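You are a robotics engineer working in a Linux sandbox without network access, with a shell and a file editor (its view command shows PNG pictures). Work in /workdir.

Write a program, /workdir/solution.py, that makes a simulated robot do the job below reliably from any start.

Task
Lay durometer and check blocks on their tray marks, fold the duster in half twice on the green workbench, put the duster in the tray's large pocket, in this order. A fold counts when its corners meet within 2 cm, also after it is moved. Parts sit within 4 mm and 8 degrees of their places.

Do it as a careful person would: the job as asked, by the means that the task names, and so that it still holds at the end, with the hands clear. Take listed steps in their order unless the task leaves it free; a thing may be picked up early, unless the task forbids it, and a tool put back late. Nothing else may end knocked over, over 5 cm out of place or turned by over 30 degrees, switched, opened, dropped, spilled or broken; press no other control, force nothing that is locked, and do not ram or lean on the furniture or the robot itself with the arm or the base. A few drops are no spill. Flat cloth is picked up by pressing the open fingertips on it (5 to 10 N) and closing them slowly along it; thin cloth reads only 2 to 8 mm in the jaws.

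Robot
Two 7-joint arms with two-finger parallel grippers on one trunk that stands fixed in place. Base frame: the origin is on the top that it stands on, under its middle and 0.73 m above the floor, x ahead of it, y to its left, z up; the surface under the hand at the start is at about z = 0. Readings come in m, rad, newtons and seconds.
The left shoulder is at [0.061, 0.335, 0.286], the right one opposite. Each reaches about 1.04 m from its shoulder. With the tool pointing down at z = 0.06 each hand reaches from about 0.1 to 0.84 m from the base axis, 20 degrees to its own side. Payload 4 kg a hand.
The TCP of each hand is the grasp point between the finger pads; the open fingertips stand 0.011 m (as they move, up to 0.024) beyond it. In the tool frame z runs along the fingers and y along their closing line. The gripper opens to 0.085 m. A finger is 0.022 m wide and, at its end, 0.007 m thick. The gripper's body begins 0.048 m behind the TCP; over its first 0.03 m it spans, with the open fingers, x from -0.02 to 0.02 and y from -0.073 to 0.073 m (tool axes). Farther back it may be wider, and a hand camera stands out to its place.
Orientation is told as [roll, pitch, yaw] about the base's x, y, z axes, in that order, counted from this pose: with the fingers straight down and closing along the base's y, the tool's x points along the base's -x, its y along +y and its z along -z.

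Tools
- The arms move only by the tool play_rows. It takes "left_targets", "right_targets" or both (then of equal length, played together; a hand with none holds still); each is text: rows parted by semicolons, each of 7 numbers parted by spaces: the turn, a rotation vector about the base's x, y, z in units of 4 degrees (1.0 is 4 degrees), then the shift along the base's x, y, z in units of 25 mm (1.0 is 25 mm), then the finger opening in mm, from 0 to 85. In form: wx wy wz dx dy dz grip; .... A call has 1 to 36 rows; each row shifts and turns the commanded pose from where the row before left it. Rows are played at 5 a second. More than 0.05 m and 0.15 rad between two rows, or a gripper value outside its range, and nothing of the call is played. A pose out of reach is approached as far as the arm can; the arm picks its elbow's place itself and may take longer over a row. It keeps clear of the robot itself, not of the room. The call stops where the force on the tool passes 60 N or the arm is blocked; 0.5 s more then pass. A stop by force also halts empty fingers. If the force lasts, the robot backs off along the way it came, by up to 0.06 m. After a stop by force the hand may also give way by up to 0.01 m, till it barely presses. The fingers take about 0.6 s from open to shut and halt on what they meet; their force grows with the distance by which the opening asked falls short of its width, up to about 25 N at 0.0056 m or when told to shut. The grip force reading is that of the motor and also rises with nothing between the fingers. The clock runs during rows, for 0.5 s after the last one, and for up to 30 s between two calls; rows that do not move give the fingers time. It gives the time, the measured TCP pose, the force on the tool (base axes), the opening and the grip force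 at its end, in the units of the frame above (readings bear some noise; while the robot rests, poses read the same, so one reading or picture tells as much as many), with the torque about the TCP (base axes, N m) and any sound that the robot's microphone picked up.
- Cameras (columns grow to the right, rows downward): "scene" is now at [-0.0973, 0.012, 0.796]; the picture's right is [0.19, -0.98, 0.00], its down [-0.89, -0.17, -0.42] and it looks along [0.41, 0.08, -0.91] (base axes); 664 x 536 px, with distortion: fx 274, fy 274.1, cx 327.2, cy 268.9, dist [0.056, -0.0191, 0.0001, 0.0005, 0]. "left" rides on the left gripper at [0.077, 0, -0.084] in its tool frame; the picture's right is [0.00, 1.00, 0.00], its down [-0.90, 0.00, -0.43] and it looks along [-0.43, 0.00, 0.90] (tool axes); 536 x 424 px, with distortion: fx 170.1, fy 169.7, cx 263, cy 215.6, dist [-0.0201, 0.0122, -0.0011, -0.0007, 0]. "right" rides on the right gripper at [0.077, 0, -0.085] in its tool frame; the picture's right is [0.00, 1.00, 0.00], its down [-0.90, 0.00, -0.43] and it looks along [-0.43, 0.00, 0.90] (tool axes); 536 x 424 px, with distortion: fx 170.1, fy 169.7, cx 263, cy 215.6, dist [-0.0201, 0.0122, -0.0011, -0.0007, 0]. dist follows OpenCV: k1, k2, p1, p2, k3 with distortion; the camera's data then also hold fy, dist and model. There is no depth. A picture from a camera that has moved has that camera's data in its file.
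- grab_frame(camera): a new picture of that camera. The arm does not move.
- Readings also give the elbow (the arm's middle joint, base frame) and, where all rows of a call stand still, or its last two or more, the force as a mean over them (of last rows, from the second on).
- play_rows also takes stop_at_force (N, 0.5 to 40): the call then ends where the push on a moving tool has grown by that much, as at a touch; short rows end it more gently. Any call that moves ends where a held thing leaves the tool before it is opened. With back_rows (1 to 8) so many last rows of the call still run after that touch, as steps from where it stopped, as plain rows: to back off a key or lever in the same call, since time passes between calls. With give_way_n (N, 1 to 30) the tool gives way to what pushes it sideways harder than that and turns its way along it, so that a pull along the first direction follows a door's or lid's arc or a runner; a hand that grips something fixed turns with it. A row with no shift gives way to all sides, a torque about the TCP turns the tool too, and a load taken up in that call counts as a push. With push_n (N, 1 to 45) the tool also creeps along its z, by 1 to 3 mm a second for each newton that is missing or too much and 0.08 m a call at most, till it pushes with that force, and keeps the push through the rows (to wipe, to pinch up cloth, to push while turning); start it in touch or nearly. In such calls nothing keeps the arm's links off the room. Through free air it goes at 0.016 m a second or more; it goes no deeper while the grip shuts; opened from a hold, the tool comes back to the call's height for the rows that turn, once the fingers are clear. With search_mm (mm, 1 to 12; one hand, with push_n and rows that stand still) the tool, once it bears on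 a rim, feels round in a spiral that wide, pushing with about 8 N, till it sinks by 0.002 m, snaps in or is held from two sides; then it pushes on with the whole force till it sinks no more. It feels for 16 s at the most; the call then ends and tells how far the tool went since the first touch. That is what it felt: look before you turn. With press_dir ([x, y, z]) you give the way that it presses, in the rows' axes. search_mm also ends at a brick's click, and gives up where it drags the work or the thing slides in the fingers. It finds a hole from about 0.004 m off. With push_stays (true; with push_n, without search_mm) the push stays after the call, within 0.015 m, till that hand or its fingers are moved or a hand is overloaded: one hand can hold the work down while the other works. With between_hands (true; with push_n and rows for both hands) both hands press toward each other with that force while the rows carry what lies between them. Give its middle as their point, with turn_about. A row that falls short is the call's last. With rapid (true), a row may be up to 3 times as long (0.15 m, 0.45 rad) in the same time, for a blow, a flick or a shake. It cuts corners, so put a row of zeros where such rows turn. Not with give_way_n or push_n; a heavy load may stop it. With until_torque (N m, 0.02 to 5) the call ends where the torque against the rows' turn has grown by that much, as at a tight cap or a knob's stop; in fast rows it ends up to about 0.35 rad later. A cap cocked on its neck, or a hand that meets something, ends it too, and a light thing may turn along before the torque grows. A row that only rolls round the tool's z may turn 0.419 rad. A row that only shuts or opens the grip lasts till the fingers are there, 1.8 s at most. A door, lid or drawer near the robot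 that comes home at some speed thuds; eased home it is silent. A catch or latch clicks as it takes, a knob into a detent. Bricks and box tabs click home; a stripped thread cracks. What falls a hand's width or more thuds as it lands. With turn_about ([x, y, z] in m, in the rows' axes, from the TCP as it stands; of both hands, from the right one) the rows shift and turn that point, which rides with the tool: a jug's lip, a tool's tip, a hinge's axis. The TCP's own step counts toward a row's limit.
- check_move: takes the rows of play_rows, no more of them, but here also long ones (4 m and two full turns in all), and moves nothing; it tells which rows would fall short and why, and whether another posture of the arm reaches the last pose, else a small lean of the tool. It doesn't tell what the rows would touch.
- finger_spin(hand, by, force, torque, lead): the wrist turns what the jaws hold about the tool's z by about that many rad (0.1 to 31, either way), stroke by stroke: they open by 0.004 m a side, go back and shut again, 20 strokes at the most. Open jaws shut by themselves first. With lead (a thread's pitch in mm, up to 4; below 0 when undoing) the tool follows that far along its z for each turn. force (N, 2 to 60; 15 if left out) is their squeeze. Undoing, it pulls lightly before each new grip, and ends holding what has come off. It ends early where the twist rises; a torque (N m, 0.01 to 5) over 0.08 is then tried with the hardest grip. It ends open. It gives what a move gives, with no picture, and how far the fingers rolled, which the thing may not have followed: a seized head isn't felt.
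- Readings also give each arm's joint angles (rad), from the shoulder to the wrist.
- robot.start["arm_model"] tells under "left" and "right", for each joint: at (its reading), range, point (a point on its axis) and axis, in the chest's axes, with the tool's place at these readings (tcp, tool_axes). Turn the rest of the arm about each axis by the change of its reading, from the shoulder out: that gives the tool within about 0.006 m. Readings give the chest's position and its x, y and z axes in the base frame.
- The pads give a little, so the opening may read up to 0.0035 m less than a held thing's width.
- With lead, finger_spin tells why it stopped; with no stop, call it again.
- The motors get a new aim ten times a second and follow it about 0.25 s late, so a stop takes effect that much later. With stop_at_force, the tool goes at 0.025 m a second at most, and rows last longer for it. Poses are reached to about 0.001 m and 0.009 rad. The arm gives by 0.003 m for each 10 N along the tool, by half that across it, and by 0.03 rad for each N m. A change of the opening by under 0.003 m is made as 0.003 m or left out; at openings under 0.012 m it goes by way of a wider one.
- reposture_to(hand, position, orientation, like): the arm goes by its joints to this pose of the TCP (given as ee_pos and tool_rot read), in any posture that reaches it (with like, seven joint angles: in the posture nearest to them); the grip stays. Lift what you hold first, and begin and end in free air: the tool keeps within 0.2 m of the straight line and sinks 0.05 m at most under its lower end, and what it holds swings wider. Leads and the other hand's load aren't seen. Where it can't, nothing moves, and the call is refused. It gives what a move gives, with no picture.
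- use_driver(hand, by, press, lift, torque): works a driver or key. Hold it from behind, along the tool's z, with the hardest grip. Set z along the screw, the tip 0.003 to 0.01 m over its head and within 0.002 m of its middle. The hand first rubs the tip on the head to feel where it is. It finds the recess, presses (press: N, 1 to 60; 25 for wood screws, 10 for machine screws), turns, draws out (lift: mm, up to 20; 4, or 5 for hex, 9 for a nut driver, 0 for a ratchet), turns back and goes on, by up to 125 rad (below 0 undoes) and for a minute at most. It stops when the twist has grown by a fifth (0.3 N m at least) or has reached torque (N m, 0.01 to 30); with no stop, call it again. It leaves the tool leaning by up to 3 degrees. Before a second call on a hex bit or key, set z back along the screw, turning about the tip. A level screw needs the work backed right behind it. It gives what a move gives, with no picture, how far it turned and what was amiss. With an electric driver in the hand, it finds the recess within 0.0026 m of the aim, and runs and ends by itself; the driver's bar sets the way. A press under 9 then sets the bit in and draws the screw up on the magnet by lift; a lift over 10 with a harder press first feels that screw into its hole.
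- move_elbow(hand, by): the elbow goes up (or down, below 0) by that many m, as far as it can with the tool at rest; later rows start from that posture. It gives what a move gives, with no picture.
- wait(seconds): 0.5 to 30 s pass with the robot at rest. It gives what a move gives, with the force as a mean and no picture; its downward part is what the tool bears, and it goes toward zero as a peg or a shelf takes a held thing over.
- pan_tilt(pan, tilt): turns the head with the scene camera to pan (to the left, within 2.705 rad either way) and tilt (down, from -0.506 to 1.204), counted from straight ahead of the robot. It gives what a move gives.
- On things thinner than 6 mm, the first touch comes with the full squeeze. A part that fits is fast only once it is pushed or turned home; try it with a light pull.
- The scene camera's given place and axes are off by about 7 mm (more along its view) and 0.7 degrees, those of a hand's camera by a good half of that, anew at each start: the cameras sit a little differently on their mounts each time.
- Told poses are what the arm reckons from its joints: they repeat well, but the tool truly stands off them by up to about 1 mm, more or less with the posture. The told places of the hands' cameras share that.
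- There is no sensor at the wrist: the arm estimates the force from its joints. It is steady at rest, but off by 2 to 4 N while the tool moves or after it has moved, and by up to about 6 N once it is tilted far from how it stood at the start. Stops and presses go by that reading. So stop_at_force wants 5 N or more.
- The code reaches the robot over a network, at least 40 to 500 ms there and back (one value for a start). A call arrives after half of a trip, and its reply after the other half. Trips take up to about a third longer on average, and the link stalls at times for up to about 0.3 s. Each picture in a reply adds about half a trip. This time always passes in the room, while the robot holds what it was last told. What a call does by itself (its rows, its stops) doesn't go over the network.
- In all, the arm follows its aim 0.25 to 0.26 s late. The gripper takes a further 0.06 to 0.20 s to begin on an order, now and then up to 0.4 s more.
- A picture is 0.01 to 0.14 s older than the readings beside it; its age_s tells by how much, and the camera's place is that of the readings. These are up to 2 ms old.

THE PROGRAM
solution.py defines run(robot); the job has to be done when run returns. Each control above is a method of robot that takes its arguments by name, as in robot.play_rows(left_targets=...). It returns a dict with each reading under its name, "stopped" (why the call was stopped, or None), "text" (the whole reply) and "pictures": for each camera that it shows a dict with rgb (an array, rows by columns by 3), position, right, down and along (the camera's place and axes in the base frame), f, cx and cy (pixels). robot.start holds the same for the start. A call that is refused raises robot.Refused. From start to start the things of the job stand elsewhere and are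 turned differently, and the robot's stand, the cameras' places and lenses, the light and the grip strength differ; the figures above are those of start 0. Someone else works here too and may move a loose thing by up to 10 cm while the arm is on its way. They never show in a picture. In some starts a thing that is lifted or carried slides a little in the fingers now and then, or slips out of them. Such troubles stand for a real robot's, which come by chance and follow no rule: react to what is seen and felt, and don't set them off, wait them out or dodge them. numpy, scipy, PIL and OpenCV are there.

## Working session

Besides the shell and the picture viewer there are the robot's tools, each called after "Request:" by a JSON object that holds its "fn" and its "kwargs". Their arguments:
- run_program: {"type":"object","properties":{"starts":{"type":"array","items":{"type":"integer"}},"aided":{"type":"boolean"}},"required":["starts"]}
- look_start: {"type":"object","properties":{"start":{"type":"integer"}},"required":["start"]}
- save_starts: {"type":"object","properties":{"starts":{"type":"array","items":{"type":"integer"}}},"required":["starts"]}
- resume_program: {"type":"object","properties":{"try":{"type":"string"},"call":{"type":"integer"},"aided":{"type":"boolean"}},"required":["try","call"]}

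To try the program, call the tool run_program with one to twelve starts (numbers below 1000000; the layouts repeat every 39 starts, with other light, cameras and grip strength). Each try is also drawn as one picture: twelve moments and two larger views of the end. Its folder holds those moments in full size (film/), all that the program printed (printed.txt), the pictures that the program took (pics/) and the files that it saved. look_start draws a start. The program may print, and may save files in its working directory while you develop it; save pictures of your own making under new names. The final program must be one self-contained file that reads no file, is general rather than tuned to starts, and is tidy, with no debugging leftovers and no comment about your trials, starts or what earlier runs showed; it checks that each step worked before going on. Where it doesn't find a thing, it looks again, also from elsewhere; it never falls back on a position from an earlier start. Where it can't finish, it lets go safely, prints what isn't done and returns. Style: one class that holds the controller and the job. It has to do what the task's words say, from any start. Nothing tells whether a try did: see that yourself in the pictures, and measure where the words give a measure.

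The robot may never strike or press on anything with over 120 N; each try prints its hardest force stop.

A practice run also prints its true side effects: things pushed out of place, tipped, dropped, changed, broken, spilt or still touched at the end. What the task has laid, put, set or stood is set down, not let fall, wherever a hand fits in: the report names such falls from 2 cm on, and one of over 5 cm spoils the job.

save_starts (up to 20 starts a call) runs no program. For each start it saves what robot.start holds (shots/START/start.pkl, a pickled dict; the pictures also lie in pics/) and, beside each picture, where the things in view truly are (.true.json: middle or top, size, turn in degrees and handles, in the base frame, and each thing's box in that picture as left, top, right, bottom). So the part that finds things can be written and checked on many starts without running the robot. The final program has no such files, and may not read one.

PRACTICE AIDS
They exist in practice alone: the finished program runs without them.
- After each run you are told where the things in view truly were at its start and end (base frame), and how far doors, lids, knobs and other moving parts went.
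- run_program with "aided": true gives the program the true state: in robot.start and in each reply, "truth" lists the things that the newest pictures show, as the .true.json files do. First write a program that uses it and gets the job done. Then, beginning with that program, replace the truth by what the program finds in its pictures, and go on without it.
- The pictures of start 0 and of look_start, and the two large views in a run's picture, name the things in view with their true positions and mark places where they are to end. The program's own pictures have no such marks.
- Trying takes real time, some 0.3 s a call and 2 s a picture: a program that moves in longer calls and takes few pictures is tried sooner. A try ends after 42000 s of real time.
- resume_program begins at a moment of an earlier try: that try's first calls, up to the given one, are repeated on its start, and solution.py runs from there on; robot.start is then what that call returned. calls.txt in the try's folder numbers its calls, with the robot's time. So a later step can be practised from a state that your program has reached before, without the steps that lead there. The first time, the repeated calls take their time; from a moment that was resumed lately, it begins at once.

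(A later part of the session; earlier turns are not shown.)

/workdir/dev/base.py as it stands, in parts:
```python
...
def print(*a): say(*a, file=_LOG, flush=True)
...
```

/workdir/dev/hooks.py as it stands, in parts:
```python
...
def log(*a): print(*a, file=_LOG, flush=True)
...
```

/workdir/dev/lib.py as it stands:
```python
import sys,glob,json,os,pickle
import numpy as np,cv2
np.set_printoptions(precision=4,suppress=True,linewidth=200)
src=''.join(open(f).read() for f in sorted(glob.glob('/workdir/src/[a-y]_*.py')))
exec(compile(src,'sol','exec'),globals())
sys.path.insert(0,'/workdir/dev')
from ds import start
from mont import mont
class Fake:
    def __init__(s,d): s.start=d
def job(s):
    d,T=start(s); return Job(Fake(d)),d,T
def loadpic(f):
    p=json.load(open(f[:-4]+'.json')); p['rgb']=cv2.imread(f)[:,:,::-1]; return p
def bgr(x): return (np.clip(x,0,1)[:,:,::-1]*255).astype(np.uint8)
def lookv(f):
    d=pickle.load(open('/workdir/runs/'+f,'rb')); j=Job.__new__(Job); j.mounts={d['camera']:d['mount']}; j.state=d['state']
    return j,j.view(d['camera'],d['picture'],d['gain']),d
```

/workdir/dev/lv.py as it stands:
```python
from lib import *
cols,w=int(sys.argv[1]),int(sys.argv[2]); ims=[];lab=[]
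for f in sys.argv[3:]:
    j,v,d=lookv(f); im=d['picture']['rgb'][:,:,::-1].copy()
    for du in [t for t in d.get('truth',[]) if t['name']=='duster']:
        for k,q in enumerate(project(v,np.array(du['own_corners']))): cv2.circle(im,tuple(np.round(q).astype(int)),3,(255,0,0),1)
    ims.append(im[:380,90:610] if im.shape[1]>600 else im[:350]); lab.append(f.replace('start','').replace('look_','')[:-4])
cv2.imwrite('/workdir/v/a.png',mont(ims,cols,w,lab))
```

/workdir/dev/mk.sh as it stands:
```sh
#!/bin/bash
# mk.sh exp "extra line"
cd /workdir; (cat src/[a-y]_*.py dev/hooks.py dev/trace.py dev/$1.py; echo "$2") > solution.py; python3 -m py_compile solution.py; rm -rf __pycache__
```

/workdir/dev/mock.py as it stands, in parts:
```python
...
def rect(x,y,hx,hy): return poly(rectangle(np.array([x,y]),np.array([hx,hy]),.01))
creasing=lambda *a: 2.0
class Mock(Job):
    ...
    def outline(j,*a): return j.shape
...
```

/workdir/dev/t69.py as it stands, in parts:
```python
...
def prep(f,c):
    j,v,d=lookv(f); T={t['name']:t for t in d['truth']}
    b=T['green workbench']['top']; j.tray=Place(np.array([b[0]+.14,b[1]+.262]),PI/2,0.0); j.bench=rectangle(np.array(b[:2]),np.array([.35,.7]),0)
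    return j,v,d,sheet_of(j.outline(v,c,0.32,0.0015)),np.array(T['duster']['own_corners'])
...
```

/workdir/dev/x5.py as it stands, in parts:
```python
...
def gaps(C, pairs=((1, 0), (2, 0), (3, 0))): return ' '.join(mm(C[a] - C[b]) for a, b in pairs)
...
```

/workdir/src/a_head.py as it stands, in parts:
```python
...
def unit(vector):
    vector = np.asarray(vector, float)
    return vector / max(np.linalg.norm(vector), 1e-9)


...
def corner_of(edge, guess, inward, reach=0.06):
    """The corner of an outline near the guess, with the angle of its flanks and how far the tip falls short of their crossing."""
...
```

```bash
cd /workdir/dev; sed -i 's/^creasing=lambda \*a: 2.0/import lib; creasing=lib.creasing=lambda *a: 2.0/' mock.py; python3 mock.py | tail -10 | cut -c1-330; ./mk.sh u4 "LIMIT = 440"
```

```text
0.17 0.133 t 261.6
    trail r:0.20/1.9 | drape l:0.00/1.4 r:0.00/1.1 | flat l:0.00/1.6 r:0.12/1.7 | again l:0.00/1.6 r:0.12/1.7 | out l:0.00/1.0 r:0.00/0.8 | f1 l:1.05/0.8 r:1.05/0.8 | turn r:0.00/1.7 l:0.00/2.2 | f2 l:1.05/2.2 r:1.05/1.7 | turn2 r:0.00/1.4 | stow l:1.05/1.9 r:1.05/1.4 | fetch l:0.02/1.3 r:0.00/1.4 | end l:0.00/2.5 r:0.00/2.5
0.27 0.133 t 262.6
    trail r:0.20/1.7 | drape l:0.18/1.4 r:0.02/1.0 | flat l:0.22/1.6 r:0.16/1.7 | again l:0.22/1.6 r:0.16/1.7 | out l:0.00/0.9 r:0.00/0.8 | f1 l:1.05/0.7 r:1.05/0.8 | turn r:0.00/1.6 l:0.00/2.0 | f2 l:1.05/2.0 r:1.05/1.9 | turn2 r:0.00/1.2 | stow l:1.05/1.5 r:1.05/1.3 | fetch l:0.00/1.3 r:0.00/1.3 | end l:0.00/2.5 r:0.00/2.3
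0.27 -0.117 t 264.8
    trail r:0.10/1.2 | drape l:0.34/1.5 r:0.02/1.3 | flat l:0.42/1.5 r:0.22/2.0 | again l:0.42/1.4 r:0.22/2.0 | out l:0.00/1.1 r:0.00/0.4 | f1 l:1.05/0.9 r:1.05/1.1 | turn r:0.00/1.2 l:0.00/2.2 | f2 l:1.05/2.2 r:1.05/2.4 | turn2 r:0.00/0.8 | stow l:1.05/1.1 r:1.05/1.1 | fetch l:0.14/1.5 r:0.00/1.0 | end l:0.00/2.9 r:0.00/1.6
0.17 -0.117 t 264.0
    trail r:0.10/1.2 | drape l:0.10/1.6 r:0.02/1.4 | flat l:0.18/1.6 r:0.44/2.0 | again l:0.18/1.3 r:0.44/2.0 | out l:0.00/1.2 r:0.00/0.4 | f1 l:1.05/1.0 r:1.05/1.1 | turn r:0.00/1.3 l:0.00/2.4 | f2 l:1.05/2.3 r:1.05/2.3 | turn2 r:0.00/1.0 | stow l:1.05/1.1 r:1.05/1.3 | fetch l:0.14/1.5 r:0.00/1.2 | end l:0.00/2.9 r:0.00/1.6
0.22 -0.167 t 264.2
    trail r:0.08/1.3 | drape l:0.30/1.5 r:0.00/1.4 | flat l:0.38/1.5 r:0.26/2.1 | again l:0.38/1.3 r:0.26/2.1 | out l:0.00/1.2 r:0.00/0.3 | f1 l:1.05/1.0 r:1.05/1.3 | turn r:0.00/1.1 l:0.00/2.3 | f2 l:1.05/2.3 r:1.05/2.5 | turn2 r:0.00/0.9 | stow l:1.05/1.1 r:1.05/1.1 | fetch l:0.28/1.5 r:0.00/1.0 | end l:0.10/2.9 r:0.00/1.3
```

Request:
{"fn": "run_program", "kwargs": {"starts": [43,86,58,114], "aided": true}}

```text
start 43: the program ran to its end; ended at 448 s after 228 calls; force stops 0; side effects: none; picture: runs/053_start43/film.png
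truly, at the start (base frame, m): dial durometer middle [0.403, -0.268, 0.012], turned 8.0 degrees; check block middle [0.3, -0.376, 0.01], turned -178.0 degrees; check block middle [0.396, -0.467, 0.01], turned -98.0 degrees; check block middle [0.167, -0.357, 0.01], turned 100.0 degrees; duster middle [0.303, -0.104, 0.02], its own corners [[0.389, -0.113, 0.023], [0.359, -0.02, 0.017], [0.257, 0.027, 0.002], [0.288, -0.201, 0.001]], 32% lying open; green workbench top [0.17, -0.017, 0.0], turned 90.0 degrees; tray's large pocket top [0.267, 0.245, 0.008], turned 90.0 degrees; wooden kit tray middle [0.31, 0.245, 0.015], turned 90.0 degrees
truly, at the end (base frame, m): dial durometer middle [0.417, 0.19, 0.023], turned 89.0 degrees; check block middle [0.417, 0.264, 0.021], turned 90.0 degrees; check block middle [0.418, 0.304, 0.021], turned 90.0 degrees; check block middle [0.416, 0.341, 0.021], turned 90.0 degrees; duster middle [0.273, 0.249, 0.01], its own corners [[0.35, 0.324, 0.009], [0.351, 0.321, 0.009], [0.339, 0.327, 0.011], [0.336, 0.328, 0.012]], 26% lying open; green workbench top [0.17, -0.017, 0.0], turned 90.0 degrees; tray's large pocket top [0.267, 0.245, 0.008], turned 90.0 degrees; wooden kit tray middle [0.31, 0.245, 0.015], turned 90.0 degrees
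truly, parts that move: stapler arm turns from 0 (shut) to 9 (open) degrees: -0 at the start, -0 to -0 on the way, -0 at the end

start 86: the program ran to its end; ended at 575 s after 304 calls; force stops 0; side effects: none; picture: runs/053_start86/film.png
truly, at the start (base frame, m): dial durometer middle [0.414, -0.071, 0.012], turned -19.0 degrees; check block middle [0.142, -0.119, 0.01], turned -116.0 degrees; check block middle [0.343, -0.361, 0.01], turned -8.0 degrees; check block middle [0.326, -0.256, 0.01], turned 65.0 degrees; duster middle [0.306, 0.076, 0.019], its own corners [[0.373, 0.022, 0.011], [0.369, 0.17, 0.022], [0.337, 0.142, 0.01], [0.275, -0.035, 0.001]], 27% lying open; green workbench top [0.17, 0.133, 0.0], turned 90.0 degrees; tray's large pocket top [0.267, 0.395, 0.008], turned 90.0 degrees; wooden kit tray middle [0.31, 0.395, 0.015], turned 90.0 degrees
truly, at the end (base frame, m): dial durometer middle [0.417, 0.339, 0.023], turned 90.0 degrees; check block middle [0.417, 0.414, 0.021], turned 90.0 degrees; check block middle [0.417, 0.453, 0.021], turned 90.0 degrees; check block middle [0.417, 0.491, 0.021], turned 90.0 degrees; duster middle [0.273, 0.394, 0.01], its own corners [[0.348, 0.471, 0.01], [0.348, 0.471, 0.013], [0.346, 0.468, 0.017], [0.351, 0.472, 0.009]], 26% lying open; green workbench top [0.17, 0.133, 0.0], turned 90.0 degrees; tray's large pocket top [0.267, 0.395, 0.008], turned 90.0 degrees; wooden kit tray middle [0.31, 0.395, 0.015], turned 90.0 degrees
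truly, parts that move: stapler arm turns from 0 (shut) to 9 (open) degrees: -0 at the start, -0 to -0 on the way, -0 at the end
yellow: it is not in the fingers
red: it is not in the fingers
red: it is not in the fingers
duster: its lower corners do not lie flat

start 58: the program ran to its end; ended at 536 s after 258 calls; force stops 0; side effects: none; picture: runs/053_start58/film.png
truly, at the start (base frame, m): dial durometer middle [0.439, -0.252, 0.012], turned 132.0 degrees; check block middle [0.458, -0.131, 0.01], turned 39.0 degrees; check block middle [0.434, -0.353, 0.01], turned -68.0 degrees; check block middle [0.311, -0.282, 0.01], turned 52.0 degrees; duster middle [0.263, -0.015, 0.021], its own corners [[0.334, -0.056, 0.029], [0.305, 0.046, 0.001], [0.306, 0.067, 0.001], [0.232, -0.103, 0.001]], 22% lying open; green workbench top [0.22, 0.083, 0.0], turned 90.0 degrees; tray's large pocket top [0.317, 0.345, 0.008], turned 90.0 degrees; wooden kit tray middle [0.36, 0.345, 0.015], turned 90.0 degrees
truly, at the end (base frame, m): dial durometer middle [0.468, 0.291, 0.023], turned 90.0 degrees; check block middle [0.466, 0.364, 0.021], turned 90.0 degrees; check block middle [0.466, 0.402, 0.021], turned 90.0 degrees; check block middle [0.467, 0.441, 0.021], turned 90.0 degrees; duster middle [0.318, 0.342, 0.011], its own corners [[0.392, 0.423, 0.015], [0.392, 0.423, 0.014], [0.393, 0.422, 0.013], [0.399, 0.422, 0.013]], 25% lying open; green workbench top [0.22, 0.083, 0.0], turned 90.0 degrees; tray's large pocket top [0.317, 0.345, 0.008], turned 90.0 degrees; wooden kit tray middle [0.36, 0.345, 0.015], turned 90.0 degrees
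red: it is not in the fingers
blue: it is not in the fingers

start 114: the program ran to its end; ended at 869 s after 403 calls; force stops 0; side effects: none; picture: runs/053_start114/film.png
truly, at the start (base frame, m): dial durometer middle [0.44, -0.648, 0.012], turned -4.0 degrees; check block middle [0.186, -0.476, 0.01], turned -151.0 degrees; check block middle [0.471, -0.423, 0.01], turned -166.0 degrees; check block middle [0.394, -0.47, 0.01], turned -53.0 degrees; duster middle [0.351, -0.303, 0.02], its own corners [[0.441, -0.325, 0.016], [0.369, -0.231, 0.001], [0.379, -0.225, 0.001], [0.302, -0.401, 0.001]], 24% lying open; green workbench top [0.22, -0.167, 0.0], turned 90.0 degrees; tray's large pocket top [0.317, 0.095, 0.008], turned 90.0 degrees; wooden kit tray middle [0.36, 0.095, 0.015], turned 90.0 degrees
truly, at the end (base frame, m): dial durometer middle [0.467, 0.039, 0.023], turned 89.0 degrees; check block middle [0.467, 0.115, 0.021], turned 90.0 degrees; check block middle [0.468, 0.153, 0.021], turned 90.0 degrees; check block middle [0.467, 0.191, 0.021], turned 90.0 degrees; duster middle [0.332, -0.266, 0.014], its own corners [[0.247, -0.287, 0.005], [0.326, -0.253, 0.001], [0.316, -0.123, 0.009], [0.383, -0.206, 0.022]], 26% lying open; green workbench top [0.22, -0.167, 0.0], turned 90.0 degrees; tray's large pocket top [0.317, 0.095, 0.008], turned 90.0 degrees; wooden kit tray middle [0.36, 0.095, 0.015], turned 90.0 degrees
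truly, parts that move: stapler arm turns from 0 (shut) to 9 (open) degrees: -0 at the start, -0 to -0 on the way, -0 at the end
yellow: it is not in the fingers
blue: it is not in the fingers
blue: it is not in the fingers
duster: its corners do not meet
duster: no other corner shows
duster: the hands were stopped
 hand in paths)
           ~~~~~~~~~^^^^^^^^^^^^^^^^^
  File "solution.py", line 1719, in limited
    if j.state['t'] > end: raise Enough()
                           ^^^^^^^^^^^^^^
<run_path>.Enough
```

```bash
cd /workdir; cat > dev/fl.sh <<'E'
#!/bin/bash
# fl.sh run starts : folding part of the log
r=$1; shift
for s in "$@"; do echo "== $s"; grep 'PARTS DONE\|^done' /workdir/runs/${r}_start$s/log.txt | tr '\n' ' '; echo; sed -n '/PARTS DONE/,$p' /workdir/runs/${r}_start$s/log.txt | grep 'find_far_edge\|spread_out\|overhang .right\| clamp \|lower_corners\|near_corners\|checked\|SETBACK\|   corner' | sed -E 's/ open [0-9.]*//; s/ F\[[^]]*\]//g; s/ -> None//; s/gaps.* max/max/; s/overhang \[right [^]]*\]\]/overhang/; s/_corners \[\[[^]]*\]\]/_corners/' | grep -v "${X:-zzz}" | cut -c1-${W:-190}; done
E
chmod +x dev/fl.sh; dev/fl.sh 053 43 86 58 114
```

```text
== 43
PARTS DONE 235.7 684.7210218906403 done 448.4 2592.984049797058 
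239 find_far_edge [] 0.5205 [0.52]
   corner C(398 -111 in150 a128 b29)
   corner C(305 -228 in106 a91 b13)
   corner C(395 90 in-119 a91 b4)
   corner C(480 -229 in146 a88 b4)
320 spread_out [] -> {l:[0.395, 0.09] r:[0.48, -0.229]} 
330 overhang -> -0.2492 view51 (373 61 1) (531 78 -21) (539 -249 -16) (273 -174 6) top 0.026
336 clamp [0.3300] -> [-0.0852 0.2770] l(538 75 12) w1.6 r(537 -245 16) w1.9
346 lower_corners -> {l:[0.482, 0.076] r:[0.472, -0.246]} view53 (485 77 1) (417 72 100) (418 -239 99) (474 -245 4) top 0.1
356 checked S((400 -84) (166 336) a-1 b(7 2 0 6) E0.51) crease 2.5 view55 (485 77 1) (486 76 1) (476 -246 5) (474 -247 4) top 0.008  max 2
370 overhang -> -0.1727 view57 (219 8 1) (221 9 1) (541 -9 -8) (538 -13 -14) top 0.009
377 clamp [0.1650] -> [-0.0892 0.1160] l(537 -10 16) w2.4 r(539 -169 14) w2.4
382 near_corners -> {l:[0.219, 0.006] r:[0.207, -0.157]} view59 (219 7 1) (220 8 1) (283 -19 108) (277 -25 107) top 0.11
399 checked S((287 -77) (170 169) a-4 b(2 12 1 1) E0.26) crease 2.6 view62 (219 9 1) (220 12 1) (218 6 3) (216 0 3) top 0.018  max 12
412 overhang -> -0.1637 view64 (538 -7 -10) (541 -9 -10) (538 -7 0) (533 -5 1) top 0.016
419 clamp [0.1650] -> [-0.0837 0.1090] l(538 -8 17) w3.2 r(538 -161 13) w6.7
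445 checked S((268 247) (163 163) a3 b(12 8 6 3) E0.24) crease 2.5 view66 (350 324 9) (351 321 9) (339 327 11) (336 328 12) top 0.023  max 16
== 86
PARTS DONE 198.5 596.1596455574036 done 574.9 4158.636006355286 
202 find_far_edge [] 0.5200 [0.52]
   corner C(370 171 in-123 a111 b4)
   corner C(404 70 in169 a114 b5)
   corner C(394 98 in-120 a106 b2)
   corner C(471 -98 in157 a90 b7)
   corner C(453 141 in-140 a93 b6)
   corner C(441 -180 in131 a91 b1)
352 spread_out [] -> {l:[0.453, 0.141] r:[0.441, -0.18]} 
360 overhang -> -0.1880 view62 (538 137 -20) (533 -189 -22) (216 -168 1) (317 3 12) top 0.027
367 clamp [0.3300] -> [-0.0235 0.2780] l(538 137 16) w1.6 r(537 -185 12) w1.6
377 lower_corners view64 (422 131 100) (418 -185 100) (475 -184 4) (481 133 9) top 0.1
387 lower_corners view66 (421 132 101) (417 -185 100) (475 -186 3) (481 133 9) top 0.101
396 lower_corners view68 (421 131 102) (417 -185 100) (477 -185 3) (479 136 8) top 0.102
396 fold_sheet [] SETBACK its lower corners do not lie flat 
   corner C(475 136 in-128 a99 b9)
   corner C(471 -192 in134 a92 b3)
   corner C(474 120 in-135 a93 b4)
   corner C(459 -210 in130 a89 b2)
449 spread_out [] -> {l:[0.474, 0.12] r:[0.459, -0.21]} 
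458 overhang -> -0.1930 view77 (542 138 -17) (539 -192 -14) (217 -180 14) (286 87 7) top 0.023
464 clamp [0.3300] -> [-0.0250 0.2850] l(538 140 15) w1.9 r(538 -190 14) w1.6
474 lower_corners -> {l:[0.482, 0.134] r:[0.484, -0.182]} view79 (423 130 100) (416 -184 97) (485 -181 1) (483 135 1) top 0.1
483 checked S((403 -25) (165 334) a-0 b(9 2 1 5) E0.51) crease 2.4 view81 (488 135 5) (489 -183 3) (485 -182 2) (484 138 1) top 0.013  max 6
496 overhang -> -0.1135 view83 (217 54 5) (537 55 -4) (535 51 -8) (214 49 1) top 0.011
502 clamp [0.1650] -> [-0.0310 0.1140] l(537 46 15) w2.4 r(537 -109 16) w2.4
507 near_corners -> {l:[0.216, 0.052] r:[0.205, -0.11]} view85 (217 54 6) (290 44 110) (285 38 110) (214 49 1) top 0.11
531 checked S((287 -32) (166 169) a-5 b(2 4 2 1) E0.26) crease 2.5 view88 (216 59 4) (217 62 5) (219 58 11) (212 56 1) top 0.015  max 12
544 overhang -> -0.1125 view90 (541 50 -9) (544 50 -8) (542 47 -5) (535 53 -13) top 0.014
550 clamp [0.1650] -> [-0.0290 0.1160] l(538 51 15) w3.2 r(537 -109 13) w6.7
572 checked S((270 393) (162 163) a1 b(9 8 4 3) E0.24) crease 2.1 view92 (348 471 10) (348 471 13) (346 468 17) (351 472 9) top 0.021  max 10
== 58
PARTS DONE 223.0 654.4095141887665 done 535.5 3513.300392150879 
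227 find_far_edge [] 0.5705 [0.57]
   corner C(286 89 in-99 a87 b10)
   corner C(365 -3 in-158 a92 b17)
   corner None
   corner C(489 -91 in-156 a49 b33)
   corner C(529 112 in-137 a90 b1)
   corner C(499 -216 in125 a91 b6)
401 spread_out [] -> {l:[0.529, 0.112] r:[0.499, -0.216]} 
411 overhang -> -0.1990 view60 (277 -186 16) (578 -197 -29) (593 132 -20) (311 91 17) top 0.017
417 clamp [0.3300] -> [-0.0340 0.2790] l(588 127 17) w1.6 r(588 -196 13) w1.6
427 lower_corners -> {l:[0.537, 0.129] r:[0.533, -0.188]} view62 (534 -189 1) (470 -178 93) (472 122 103) (537 131 5) top 0.103
438 checked S((456 -28) (165 333) a-1 b(4 3 2 9) E0.50) crease 2.3 view64 (533 -190 1) (534 -182 4) (544 131 5) (543 133 5) top 0.014  max 8
453 overhang -> -0.1125 view66 (584 50 -14) (586 50 -3) (268 54 5) (265 53 5) top 0.012
459 clamp [0.1650] -> [-0.0310 0.1120] l(588 46 16) w2.0 r(588 -108 16) w2.0
464 near_corners -> {l:[0.268, 0.052] r:[0.26, -0.108]} view68 (332 36 112) (341 42 107) (270 54 5) (267 53 5) top 0.113
490 checked S((342 -35) (169 171) a-0 b(1 4 2 1) E0.26) crease 2.8 view71 (265 44 11) (263 47 9) (264 47 6) (262 47 5) top 0.014  max 7
504 overhang -> -0.1115 view73 (591 49 9) (593 51 4) (593 50 1) (593 51 -4) top 0.013
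510 clamp [0.1650] -> [-0.0300 0.1120] l(588 48 17) w3.2 r(588 -106 16) w3.6
533 checked S((314 338) (165 164) a1 b(3 4 5 4) E0.25) crease 2.0 view75 (392 423 15) (392 423 14) (393 422 13) (399 422 13) top 0.024  max 7
== 114
PARTS DONE 427.0 1257.440809726715     log('PARTS DONE', j.state['t'], time.time() - _T0); limit(j, LIMIT); _away(j) done 868.8 4712.9708869457245 
431 find_far_edge [] 0.5715 [0.57]
   corner C(344 -207 in-85 a83 b22)
   corner C(446 -301 in173 a77 b30)
   corner C(515 -107 in-133 a94 b2)
   corner C(522 -361 in140 a95 b4)
   corner C(523 -76 in-131 a87 b1)
   corner C(528 -366 in136 a95 b2)
   corner C(537 -157 in-147 a90 b5)
   corner C(468 -433 in124 a102 b3)
   corner C(531 -95 in-141 a101 b5)
   corner C(490 -418 in131 a91 b7)
649 spread_out [] -> {l:[0.531, -0.095] r:[0.49, -0.418]} 
662 overhang -> -0.4038 view83 (264 -85 1) (597 -74 -6) (588 -400 -20) (303 -369 30) top 0.03
669 clamp [0.3300] -> [-0.2388 0.2790] l(588 -77 12) w1.5 r(589 -400 16) w1.5
680 lower_corners -> {l:[0.532, -0.075] r:[0.529, -0.393]} view85 (533 -76 1) (470 -80 100) (471 -392 100) (530 -392 2) top 0.1
692 checked S((452 -235) (166 334) a-0 b(3 9 3 5) E0.51) crease 2.3 view87 (536 -75 1) (537 -74 5) (534 -396 3) (532 -395 3) top 0.023  max 4
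708 overhang -> -0.3183 view89 (267 -153 1) (267 -152 4) (589 -152 -10) (584 -155 -14) top 0.023
715 clamp [0.1650] -> [-0.2358 0.1140] l(590 -158 16) w2.1 r(589 -314 16) w2.1
720 near_corners -> {l:[0.267, -0.153] r:[0.263, -0.302]} view91 (268 -153 1) (268 -152 4) (339 -163 111) (337 -167 109) top 0.114
738 checked S((334 -234) (155 171) a-3 b(1 6 5 5) E0.25) crease 6.0 view94 (260 -154 1) (259 -152 4) (267 -150 4) (266 -152 8) top 0.026  max 9
   corner C(423 -157 in-144 a85 b6)
   corner C(404 -319 in132 a94 b2)
819 drape [C(488 -150 in-115 a0 b0)] SETBACK no other corner shows 
   corner C(424 -186 in-166 a115 b15)
   corner C(302 -391 in84 a56 b46)
853 trail [E0.24 ..] SETBACK the hands were stopped 
   corner C(423 -186 in-167 a112 b11)
   corner C(302 -391 in84 a57 b45)
    tips = self.spread_out()
  File "solution.py", line 1415, in spread_out
```

```bash
cd /workdir/dev; python3 lv.py 3 520 053_start114/look_087.pkl 053_start114/look_090.pkl 053_start114/look_094.pkl 053_start86/look_063.pkl 053_start86/look_064.pkl 053_start86/look_067.pkl 053_start43/look_066.pkl 053_start86/look_092.pkl 053_start58/look_075.pkl; sed -n '/^738/,$p' ../runs/053_start114/log.txt | grep -v '^  File\|^    ' | cut -c1-200 | head -50
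cat > t72.py <<'E'
from t69 import *
for n,y in ((63,1),(64,-1),(65,1),(66,-1),(67,1),(68,-1)):
    j,v,d,s,C=prep('053_start86/look_%03d.pkl'%n,np.array([.45,0])); g=np.array([.485,-.0235+y*.165]); c=corner_of(j.outline(v,g,0.12,0.001),g,unit((-1,-y)),0.075); print(n,c.tip,math.degrees(c.angle),c.blunt)
E
python3 t72.py
```

```text
738 checked S((334 -234) (155 171) a-3 b(1 6 5 5) E0.25) crease 6.0 view94 (260 -154 1) (259 -152 4) (267 -150 4) (266 -152 8) open 0.24 top 0.026  gaps 10(-1 2 3) 20(7 4 3) 21(8 2 0) 30(6 2 7) 31(7 0
745 put_down [] -> None 
745 outline_in_tray [view95] -> None view95 (260 -154 1) (259 -152 4) (267 -150 4) (266 -152 8) open 0.24 top 0.026 gaps 10(-1 2 3) 20(7 4 3) 21(8 2 0) 30(6 2 7) 31(7 0 4) 32(-1 -2 4) max 9
745 whole_outline [] -> E0.25 view96 (260 -154 1) (259 -152 4) (267 -150 4) (266 -152 8) open 0.24 top 0.026
749 sheet [[0.339, -0.232]] -> S((334 -234) (154 169) a-2 b(1 5 8 4) E0.24) view97 (260 -154 1) (259 -152 4) (267 -150 4) (266 -152 8) open 0.24 top 0.026 gaps 10(-1 2 3) 20(7 4 3) 21(8 2 0) 30(6 2 7)
   corner C(423 -157 in-144 a85 b6)
   corner C(404 -319 in132 a94 b2)
758 gather [{r:Pi(404 -175 y2.28 w52)} {r:-0.0005}] -> None l(420 440 220) w50.1 F[2, -3, 0] r(405 -174 27) w6.3 F[-1, 0, 6]
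767 whole_outline [] -> E0.23 view98 (302 -285 8) (287 -299 1) (274 -379 1) (314 -388 1) open 0.23 top 0.037
767 trail [E0.24 ..] -> C(434 -252 in-114 a0 b0) 
772 sheet [[0.394, -0.344] 0.2200] -> S((370 -338) (190 153) a32 b(30 39 3 44) E0.23) view99 (302 -284 8) (287 -297 1) (274 -379 1) (313 -387 1) open 0.23 top 0.037 gaps 10(-15 -13 -7) 32(39 -8 0) max
782 gather [{r:Pi(419 -270 y2.50 w52)} {r:-0.0005}] -> None l(420 440 220) w50.1 F[2, -3, 0] r(419 -270 26) w2.7 F[0, 1, 4]
792 whole_outline [] -> E0.36 view100 (269 -373 12) (269 -316 1) (351 -195 1) (394 -266 1) open 0.33 top 0.044
792 trail [E0.23 ..] -> C(488 -150 in-115 a0 b0) 
797 examine [{l:C(488 -150 in-115 a0 b0)}] -> {l:C(479 -149 in-126 a74 b12)} view101 (269 -373 12) (269 -316 1) (351 -195 1) (394 -266 1) open 0.33 top 0.044
803 gather [{l:Pi(446 -194 y2.52 w52)} {l:-0.0003}] -> None l(447 -194 26) w2.7 F[0, -3, 1] r(360 -420 43) w2.7 F[1, 1, 0]
810 tauten [0.4300] -> 0.2622 l(418 -116 363) w2.7 F[0, -6, 1] r(420 -385 363) w3.3 F[1, 4, 0]
819 drape [C(488 -150 in-115 a0 b0)] SETBACK no other corner shows 
832 put_down [] -> None 
838 outline_in_tray [view103] -> None view103 (247 -287 5) (326 -253 1) (313 -127 1) (394 -216 13) open 0.25 top 0.05 gaps 31(68 37 12) max 78
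838 whole_outline [] -> E0.26 view104 (247 -287 5) (326 -253 1) (313 -127 1) (394 -216 13) open 0.25 top 0.05
842 sheet [[0.331, -0.266]] -> S((332 -271) (128 263) a-17 b(20 5 18 56) E0.24) view105 (247 -287 5) (326 -253 1) (313 -127 1) (394 -216 13) open 0.25 top 0.05 gaps 31(68 37 12) max 78
   corner C(424 -186 in-166 a115 b15)
   corner C(302 -391 in84 a56 b46)
851 gather [{r:Pi(316 -153 y3.22 w52)} {r:-0.0013}] -> None l(422 439 220) w50.4 F[2, -4, 0] r(317 -154 26) w8.4 F[1, 0, 6]
  SHORT t 852.6 stopped in row 3 (right hand): the held thing left the tool; the commanded pose is now the measured one []
853 trail [E0.24 ..] SETBACK the hands were stopped 
858 put_down [] -> None 
858 outline_in_tray [view106] -> None view106 (247 -287 5) (326 -253 1) (316 -123 9) (383 -206 22) open 0.26 top 0.057 gaps 31(57 47 21) max 76
858 whole_outline [] -> E0.27 view107 (247 -287 5) (326 -253 1) (316 -123 9) (383 -206 22) open 0.26 top 0.057
reposture right [-0.419, -0.209, -0.557, 2.061, -0.115, 1.26, -0.093] [0.168, -0.183, -0.101, 2.075, -0.019, 1.246, -0.262] 2.5
866 sheet [[0.328, -0.265]] -> S((334 -268) (127 267) a-17 b(28 2 16 56) E0.25) view108 (247 -287 5) (326 -253 1) (316 -123 9) (383 -206 22) open 0.26 top 0.057 gaps 31(57 47 21) max 76
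   corner C(423 -186 in-167 a112 b11)
   corner C(302 -391 in84 a57 b45)
Traceback (most recent call last):
<run_path>.Enough

done 868.8 4712.9708869457245
63 [0.4787 0.1318] 108.62117163183214 0.014774550503348098
64 [ 0.4736 -0.186 ] 96.36364275692002 0.0035572618992461245
65 [0.4782 0.1313] 108.12323475614555 0.01459968102526432
66 [ 0.4722 -0.1883] 94.25213479322015 0.0032081443525341685
67 [0.4759 0.1346] 108.10070151449756 0.015127613441590236
68 [ 0.4755 -0.186 ] 92.7342344110427 0.004396943378270093
```

View /workdir/v/a.png

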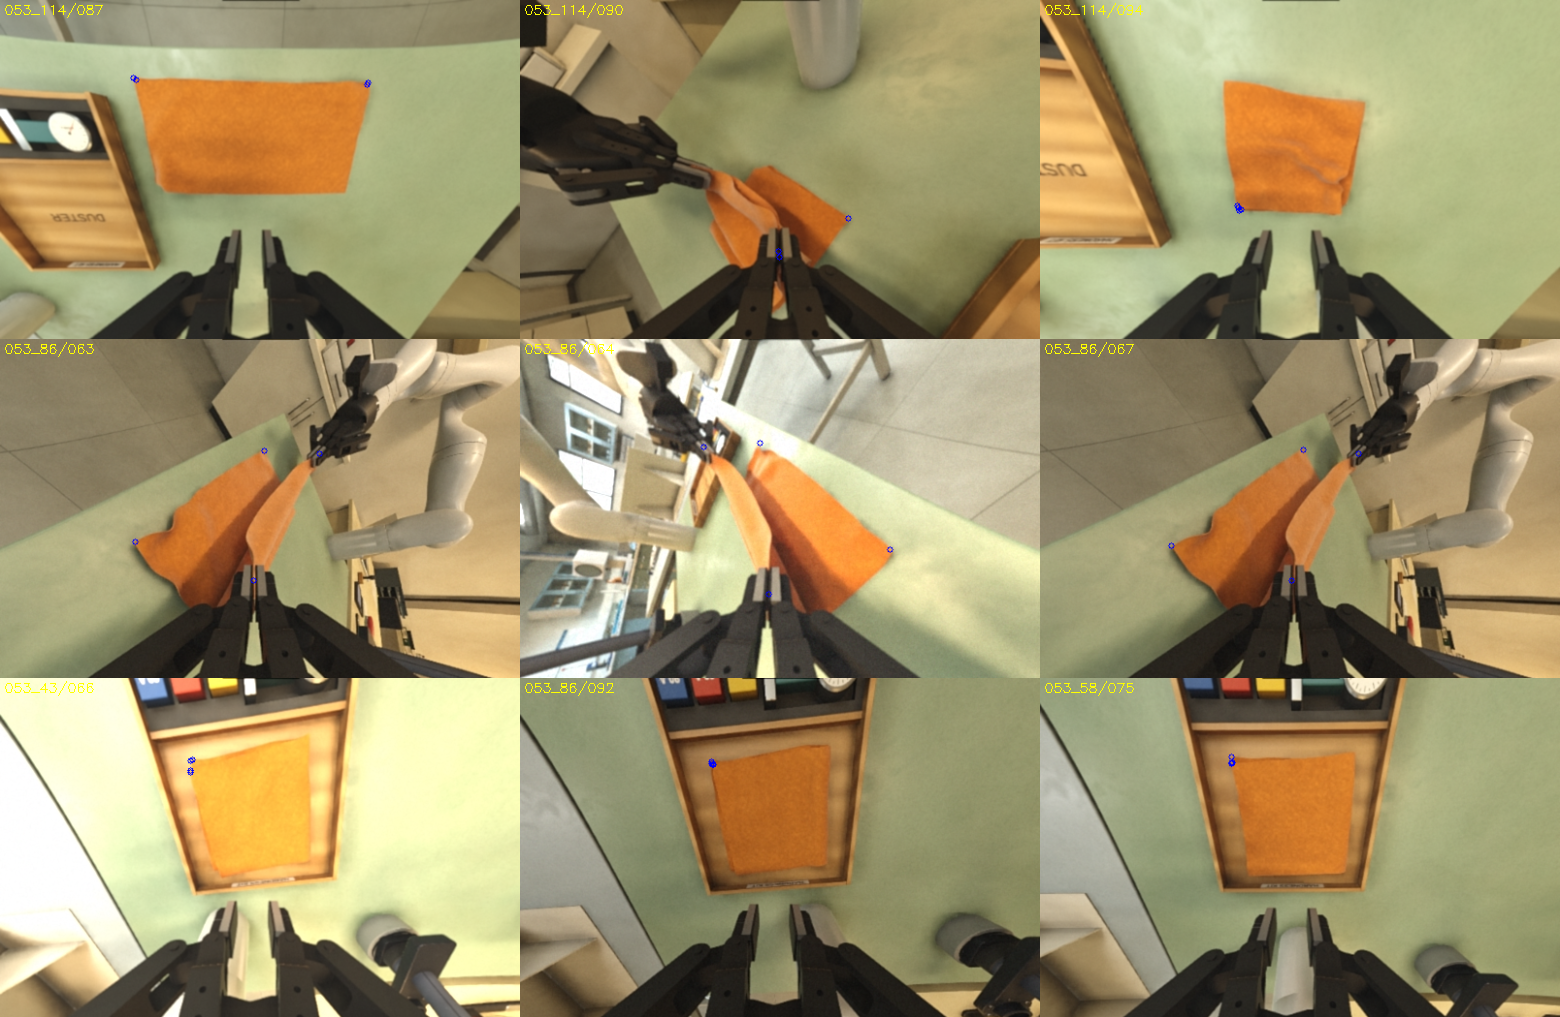

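```bash
cd /workdir/dev; cat pl.sh; sed '/PARTS DONE/,$d' ../runs/053_start114/log.txt | grep -v ' mark \|calibrate\|reposture' | sed -E 's/ -> None//; s/\[view[0-9]+ /[/' | cut -c1-150 | awk 'NR<100'
```

```text
#!/bin/bash
# pl.sh run start... : parts part of the log
r=$1; shift
for s in "$@"; do echo "== $s"; sed '/PARTS DONE/,$d' /workdir/runs/${r}_start$s/log.txt | grep -v 'reposture\|calibrate' | sed -E 's/ -> None *$/ -/' | grep -v "${X:-zzz}" | head -${N:-60} | cut -c1-${W:-190}; done
27 part [durometer P(463.3 -649.9 a0.0 z0)] -> P(444.7 -647.2 a-0.4 z0) err [4.7 0.8] yaw 3.6 z 0.012 tilt 0
27 search [durometer] -> P(444.7 -647.2 a-0.4 z0) 
32 part [durometer P(444.7 -647.2 a-0.4 z0)] -> P(440.8 -644.7 a-2.3 z0) err [0.8 3.3] yaw 1.7 z 0.012 tilt 0
40 pick [durometer P(444.7 -647.2 a-0.4 z0) 0] -> [H(r d 0.00 -3.1) False] w 0.0261
49 lower [H(r d 0.00 -3.1) [0.4, -0.12] 0.0000 3.4568] -> 0.0003 
51 hand_over [H(r d 0.00 -3.1)] 
59 part [durometer P(400.0 -120.0 a18.1 z0)] -> P(399.3 -119.4 a21.5 z0) err [0.3 0.6] yaw 3.5 z 0.012 tilt 0
66 pick [durometer P(400.0 -120.0 a18.1 z0) 0] -> [H(l d 0.00 0.0) True] w 0.0261
75 lower [H(l d 0.00 0.0) [0.467, 0.04] 0.0110 1.5652] -> 0.0124 touch
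76 insert [H(l d 0.00 0.0)] 
78 part [durometer P(467.3 39.9 a89.7 z11)] -> P(467.1 39.1 a89.5 z11) err [0.1 0.1] yaw 0.5 z 0.023 tilt 0
78 seated [durometer] -> True 
78 lay [durometer] 
87 part [yellow P(188.1 -472.2 a0.0 z0)] -> P(183.0 -477.1 a-151.5 z0) err [-3.  -1.1] yaw -0.5 z 0.01 tilt 0
87 search [yellow] -> P(183.0 -477.1 a-151.5 z0) 
92 part [yellow P(183.0 -477.1 a-151.5 z0)] -> P(189.0 -474.7 a-152.0 z0) err [3.  1.3] yaw -1.0 z 0.01 tilt 0
99 pick [yellow P(183.0 -477.1 a-151.5 z0) 0] -> [H(r y -0.24 1.6) False] w 0.0288
107 lower [H(r y -0.24 1.6) [0.28, -0.12] 0.0000 2.0678] -> -0.0019 
108 hand_over [H(r y -0.24 1.6)] 
130 part [yellow P(280.0 -120.0 a208.5 z0)] -> P(280.4 -120.1 a-151.6 z0) err [0.4 0.9] yaw -0.6 z 0.01 tilt 0
137 pick [yellow P(280.0 -120.0 a208.5 z0) 0] -> [H(l y 0.00 0.0) True] w 0.0288
  SHORT t 139.8 stopped in row 13 (left hand): the held thing left the tool; the commanded pose is now the measured one []
    left miss [-0.096 -0.11   0.     0.802 -0.005 -0.001] aim [ 0.468  0.192  0.082  1.565 -0.     0.   ] [0.141, 0.686, -0.771, 1.965, 0.684, 0.768, 
140 insert [H(l y 0.00 0.0)] SETBACK it is not in the fingers 
144 part [yellow P(367.6 47.9 a0.0 z8)] -> P(352.5 44.0 a149.4 z8) err [0.5 1. ] yaw 0.4 z 0.018 tilt 0
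144 search [yellow] -> P(352.5 44.0 a149.4 z8) 
146 part [yellow P(352.5 44.0 a149.4 z8)] -> P(352.9 44.1 a149.4 z8) err [0.9 1.1] yaw 0.4 z 0.018 tilt 0
152 pick [yellow P(352.5 44.0 a149.4 z8) 0] -> [H(l y 0.00 0.0) True] w 0.0288
160 lower [H(l y 0.00 0.0) [0.467, 0.116] 0.0110 1.5691] -> 0.0112 
162 insert [H(l y 0.00 0.0)] 
163 part [yellow P(467.1 115.6 a89.9 z11)] -> P(466.7 115.2 a90.0 z11) err [-0.3  0.2] yaw -0.0 z 0.021 tilt 0
163 seated [yellow] -> True 
163 lay [yellow] 
171 part [red P(468.7 -422.3 a0.0 z0)] -> P(471.3 -423.0 a-165.8 z0) err [ 0.3 -0. ] yaw 0.2 z 0.01 tilt 0
171 search [red] -> P(471.3 -423.0 a-165.8 z0) 
174 part [red P(471.3 -423.0 a-165.8 z0)] -> P(471.6 -423.0 a-165.8 z0) err [ 0.6 -0. ] yaw 0.2 z 0.01 tilt 0
180 pick [red P(471.3 -423.0 a-165.8 z0) 0] -> [H(r r 0.00 -1.6) False] w 0.0288
188 lower [H(r r 0.00 -1.6) [0.4, -0.09] 0.0000 4.9174] -> 0.0001 
190 hand_over [H(r r 0.00 -1.6)] 
194 part [red P(400.0 -90.0 a191.7 z0)] -> P(400.3 -88.2 a-168.5 z0) err [0.3 0.8] yaw 0.5 z 0.01 tilt 0
201 pick [red P(400.0 -90.0 a191.7 z0) 0] -> [H(l r 0.00 0.0) True] w 0.0288
210 lower [H(l r 0.00 0.0) [0.467, 0.153] 0.0110 1.5716] -> 0.0107 
212 insert [H(l r 0.00 0.0)] 
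213 part [red P(467.0 153.2 a90.0 z11)] -> P(468.0 152.9 a90.0 z11) err [-0.  -0.1] yaw 0.0 z 0.021 tilt 0
213 seated [red] -> True 
213 lay [red] 
217 part [blue P(391.1 -468.0 a0.0 z0)] -> P(395.0 -469.6 a-52.9 z0) err [1.  0.4] yaw 0.1 z 0.01 tilt 0
217 search [blue] -> P(395.0 -469.6 a-52.9 z0) 
220 part [blue P(395.0 -469.6 a-52.9 z0)] -> P(394.8 -469.5 a-53.0 z0) err [0.8 0.5] yaw -0.0 z 0.01 tilt 0
226 pick [blue P(395.0 -469.6 a-52.9 z0) 0] -> [H(r b 0.00 1.6) False] w 0.0288
234 lower [H(r b 0.00 1.6) [0.4, -0.09] 0.0000 5.0174] -> 0.0001 
236 hand_over [H(r b 0.00 1.6)] 
241 part [blue P(400.0 -90.0 a377.5 z0)] -> P(398.6 -90.1 a17.5 z0) err [-0.4  0.9] yaw 0.5 z 0.01 tilt 0
249 pick [blue P(400.0 -90.0 a377.5 z0) 0] -> [H(l b 0.00 0.0) True] w 0.0288
  SHORT t 252.3 stopped in row 13 (left hand): the held thing left the tool; the commanded pose is now the measured one []
    left miss [-0.032 -0.056  0.    -0.242 -0.008  0.007] aim [ 0.467  0.269  0.082  1.572 -0.    -0.   ] [-0.122, 0.616, -0.592, 1.983, 0.511, 0.698,
252 insert [H(l b 0.00 0.0)] SETBACK it is not in the fingers 
256 part [blue P(419.3 177.7 a0.0 z8)] -> P(406.6 173.2 a59.5 z8 TIP0.87) err [3.6 3.2] yaw 2.5 z 0.025 tilt 35
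256 search [blue] -> P(406.6 173.2 a59.5 z8 TIP0.87) 
259 part [blue P(406.6 173.2 a59.5 z8 TIP0.87)] -> P(405.3 173.0 a59.5 z8 TIP0.87) err [2.3 3. ] yaw 2.5 z 0.025 tilt 35
267 pick [blue P(406.6 173.2 a59.5 z8 TIP0.87) 0] -> [H(l b 0.00 0.0 ASKEW) False] w 0.0192
272 lower [H(l b 0.00 0.0 ASKEW) [0.43, 0.3] 0.0000 1.0970] -> -0.0033 touch
274 hand_over [H(l b 0.00 0.0 ASKEW)] 
276 part [blue P(430.0 300.0 a62.9 z0)] -> P(429.6 299.4 a-26.8 z0 TIP0.87) err [-0.4  0.4] yaw -89.8 z 0.015 tilt 90
280 part [blue P(429.6 299.4 a-26.8 z0 TIP0.87)] -> P(430.1 299.7 a-27.1 z0 TIP0.87) err [0.1 0.7] yaw -90.1 z 0.015 tilt 90
287 pick [blue P(430.0 300.0 a62.9 z0) 0] -> [H(l b 0.00 -3.1) False] w 0.0288
295 lower [H(l b 0.87 -3.1) [0.43, 0.3] 0.0000 1.0970] -> -0.0009 
297 hand_over [H(l b 0.00 -3.1)] 
300 part [blue P(430.0 300.0 a62.9 z0)] -> P(434.0 308.2 a62.9 z0 TIP1.25) 
302 part [blue P(434.0 308.2 a62.9 z0 TIP1.25)] -> P(434.3 308.2 a62.8 z0 TIP1.25) 
309 pick [blue P(430.0 300.0 a62.9 z0) 0] -> [H(l b -0.38 0.0) False] w 0.0288
316 lower [H(l b 0.87 0.0) [0.43, 0.3] 0.0000 1.0970] -> -0.0005 
319 hand_over [H(l b -0.38 0.0)] 
321 part [blue P(430.0 300.0 a62.9 z0)] -> P(432.2 305.2 a63.1 z0 TIP0.87) err [0.2 0.2] yaw 91.1 z 0.015 tilt 90
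323 part [blue P(432.2 305.2 a63.1 z0 TIP0.87)] -> P(432.1 305.3 a62.9 z0 TIP0.87) err [0.1 0.3] yaw 90.9 z 0.015 tilt 90
330 pick [blue P(430.0 300.0 a62.9 z0) 0] -> [H(l b 0.00 0.0) False] w 0.0288
338 lower [H(l b 0.87 0.0) [0.43, 0.3] 0.0000 1.0970] -> -0.0004 touch
339 hand_over [H(l b 0.00 0.0)] 
342 part [blue P(430.0 300.0 a62.9 z0)] -> P(434.1 308.4 a-27.0 z0) err [0.1 0.4] yaw 1.0 z 0.01 tilt 0
346 part [blue P(434.1 308.4 a-27.0 z0)] -> P(434.5 308.9 a-27.1 z0) err [0.5 0.9] yaw 0.9 z 0.01 tilt 0
353 pick [blue P(430.0 300.0 a62.9 z0) 0] -> [H(l b 0.00 -3.1) True] w 0.0288
  SHORT t 356.3 stopped in row 14 (left hand): the held thing left the tool; the commanded pose is now the measured one []
    left miss [-0.051  0.013 -0.    -0.568  0.004  0.   ] aim [0.467 0.115 0.083 4.713 0.    0.   ] [0.656, 0.557, 0.197, 1.948, -0.164, 0.654, -1.36]
356 insert [H(l b 0.00 -3.1)] SETBACK it is not in the fingers 
360 part [blue P(435.3 151.6 a0.0 z17)] -> P(409.0 148.6 a40.6 z17 TIP1.25) err [1.  1.6] yaw -8.4 z 0.026 tilt 26
363 part [blue P(409.0 148.6 a40.6 z8 TIP1.25)] -> P(410.5 145.8 a-47.2 z8 TIP0.87) err [ 2.5 -1.2] yaw -96.2 z 0.026 tilt 26
363 search [blue] -> P(410.5 145.8 a-47.2 z8 TIP0.87) 
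369 part [blue P(410.5 145.8 a-47.2 z8 TIP0.87)] -> P(411.6 145.4 a-46.4 z8 TIP0.87) err [ 3.6 -1.6] yaw -95.4 z 0.026 tilt 26
  SHORT t 376.0 None []
    right miss [-0.004 -0.004 -0.011  0.005 -0.027  0.015] aim [0.416 0.149 0.075 5.473 0.    0.   ] [1.009, 0.92, 0.155, 1.22, -0.138, 1.044, 1.496]
376 pick [blue P(410.5 145.8 a-47.2 z8 TIP0.87) 0] -> [H(r b 0.00 0.0) False] w 0.0333
384 lower [H(r b 0.87 0.0) [0.34, -0.09] 0.0000 6.4122] -> -0.0023 
386 hand_over [H(r b 0.00 0.0)] 
395 part [blue P(340.0 -90.0 a367.4 z0)] -> P(331.0 -85.8 a89.5 z0) err [0.  1.2] yaw 1.5 z 0.01 tilt 0
399 part [blue P(331.0 -85.8 a89.5 z0)] -> P(331.6 -86.3 a89.5 z0) err [0.6 0.7] yaw 1.5 z 0.01 tilt 0
406 pick [blue P(340.0 -90.0 a367.4 z0) 0] -> [H(l b 0.00 0.0) True] w 0.0288
414 lower [H(l b 0.00 0.0) [0.467, 0.191] 0.0110 1.5713] -> 0.0113 
417 insert [H(l b 0.00 0.0)] 
418 part [blue P(467.0 191.4 a90.0 z11)] -> P(467.4 191.5 a89.9 z11) err [0.4 0.5] yaw -0.1 z 0.021 tilt 0
```

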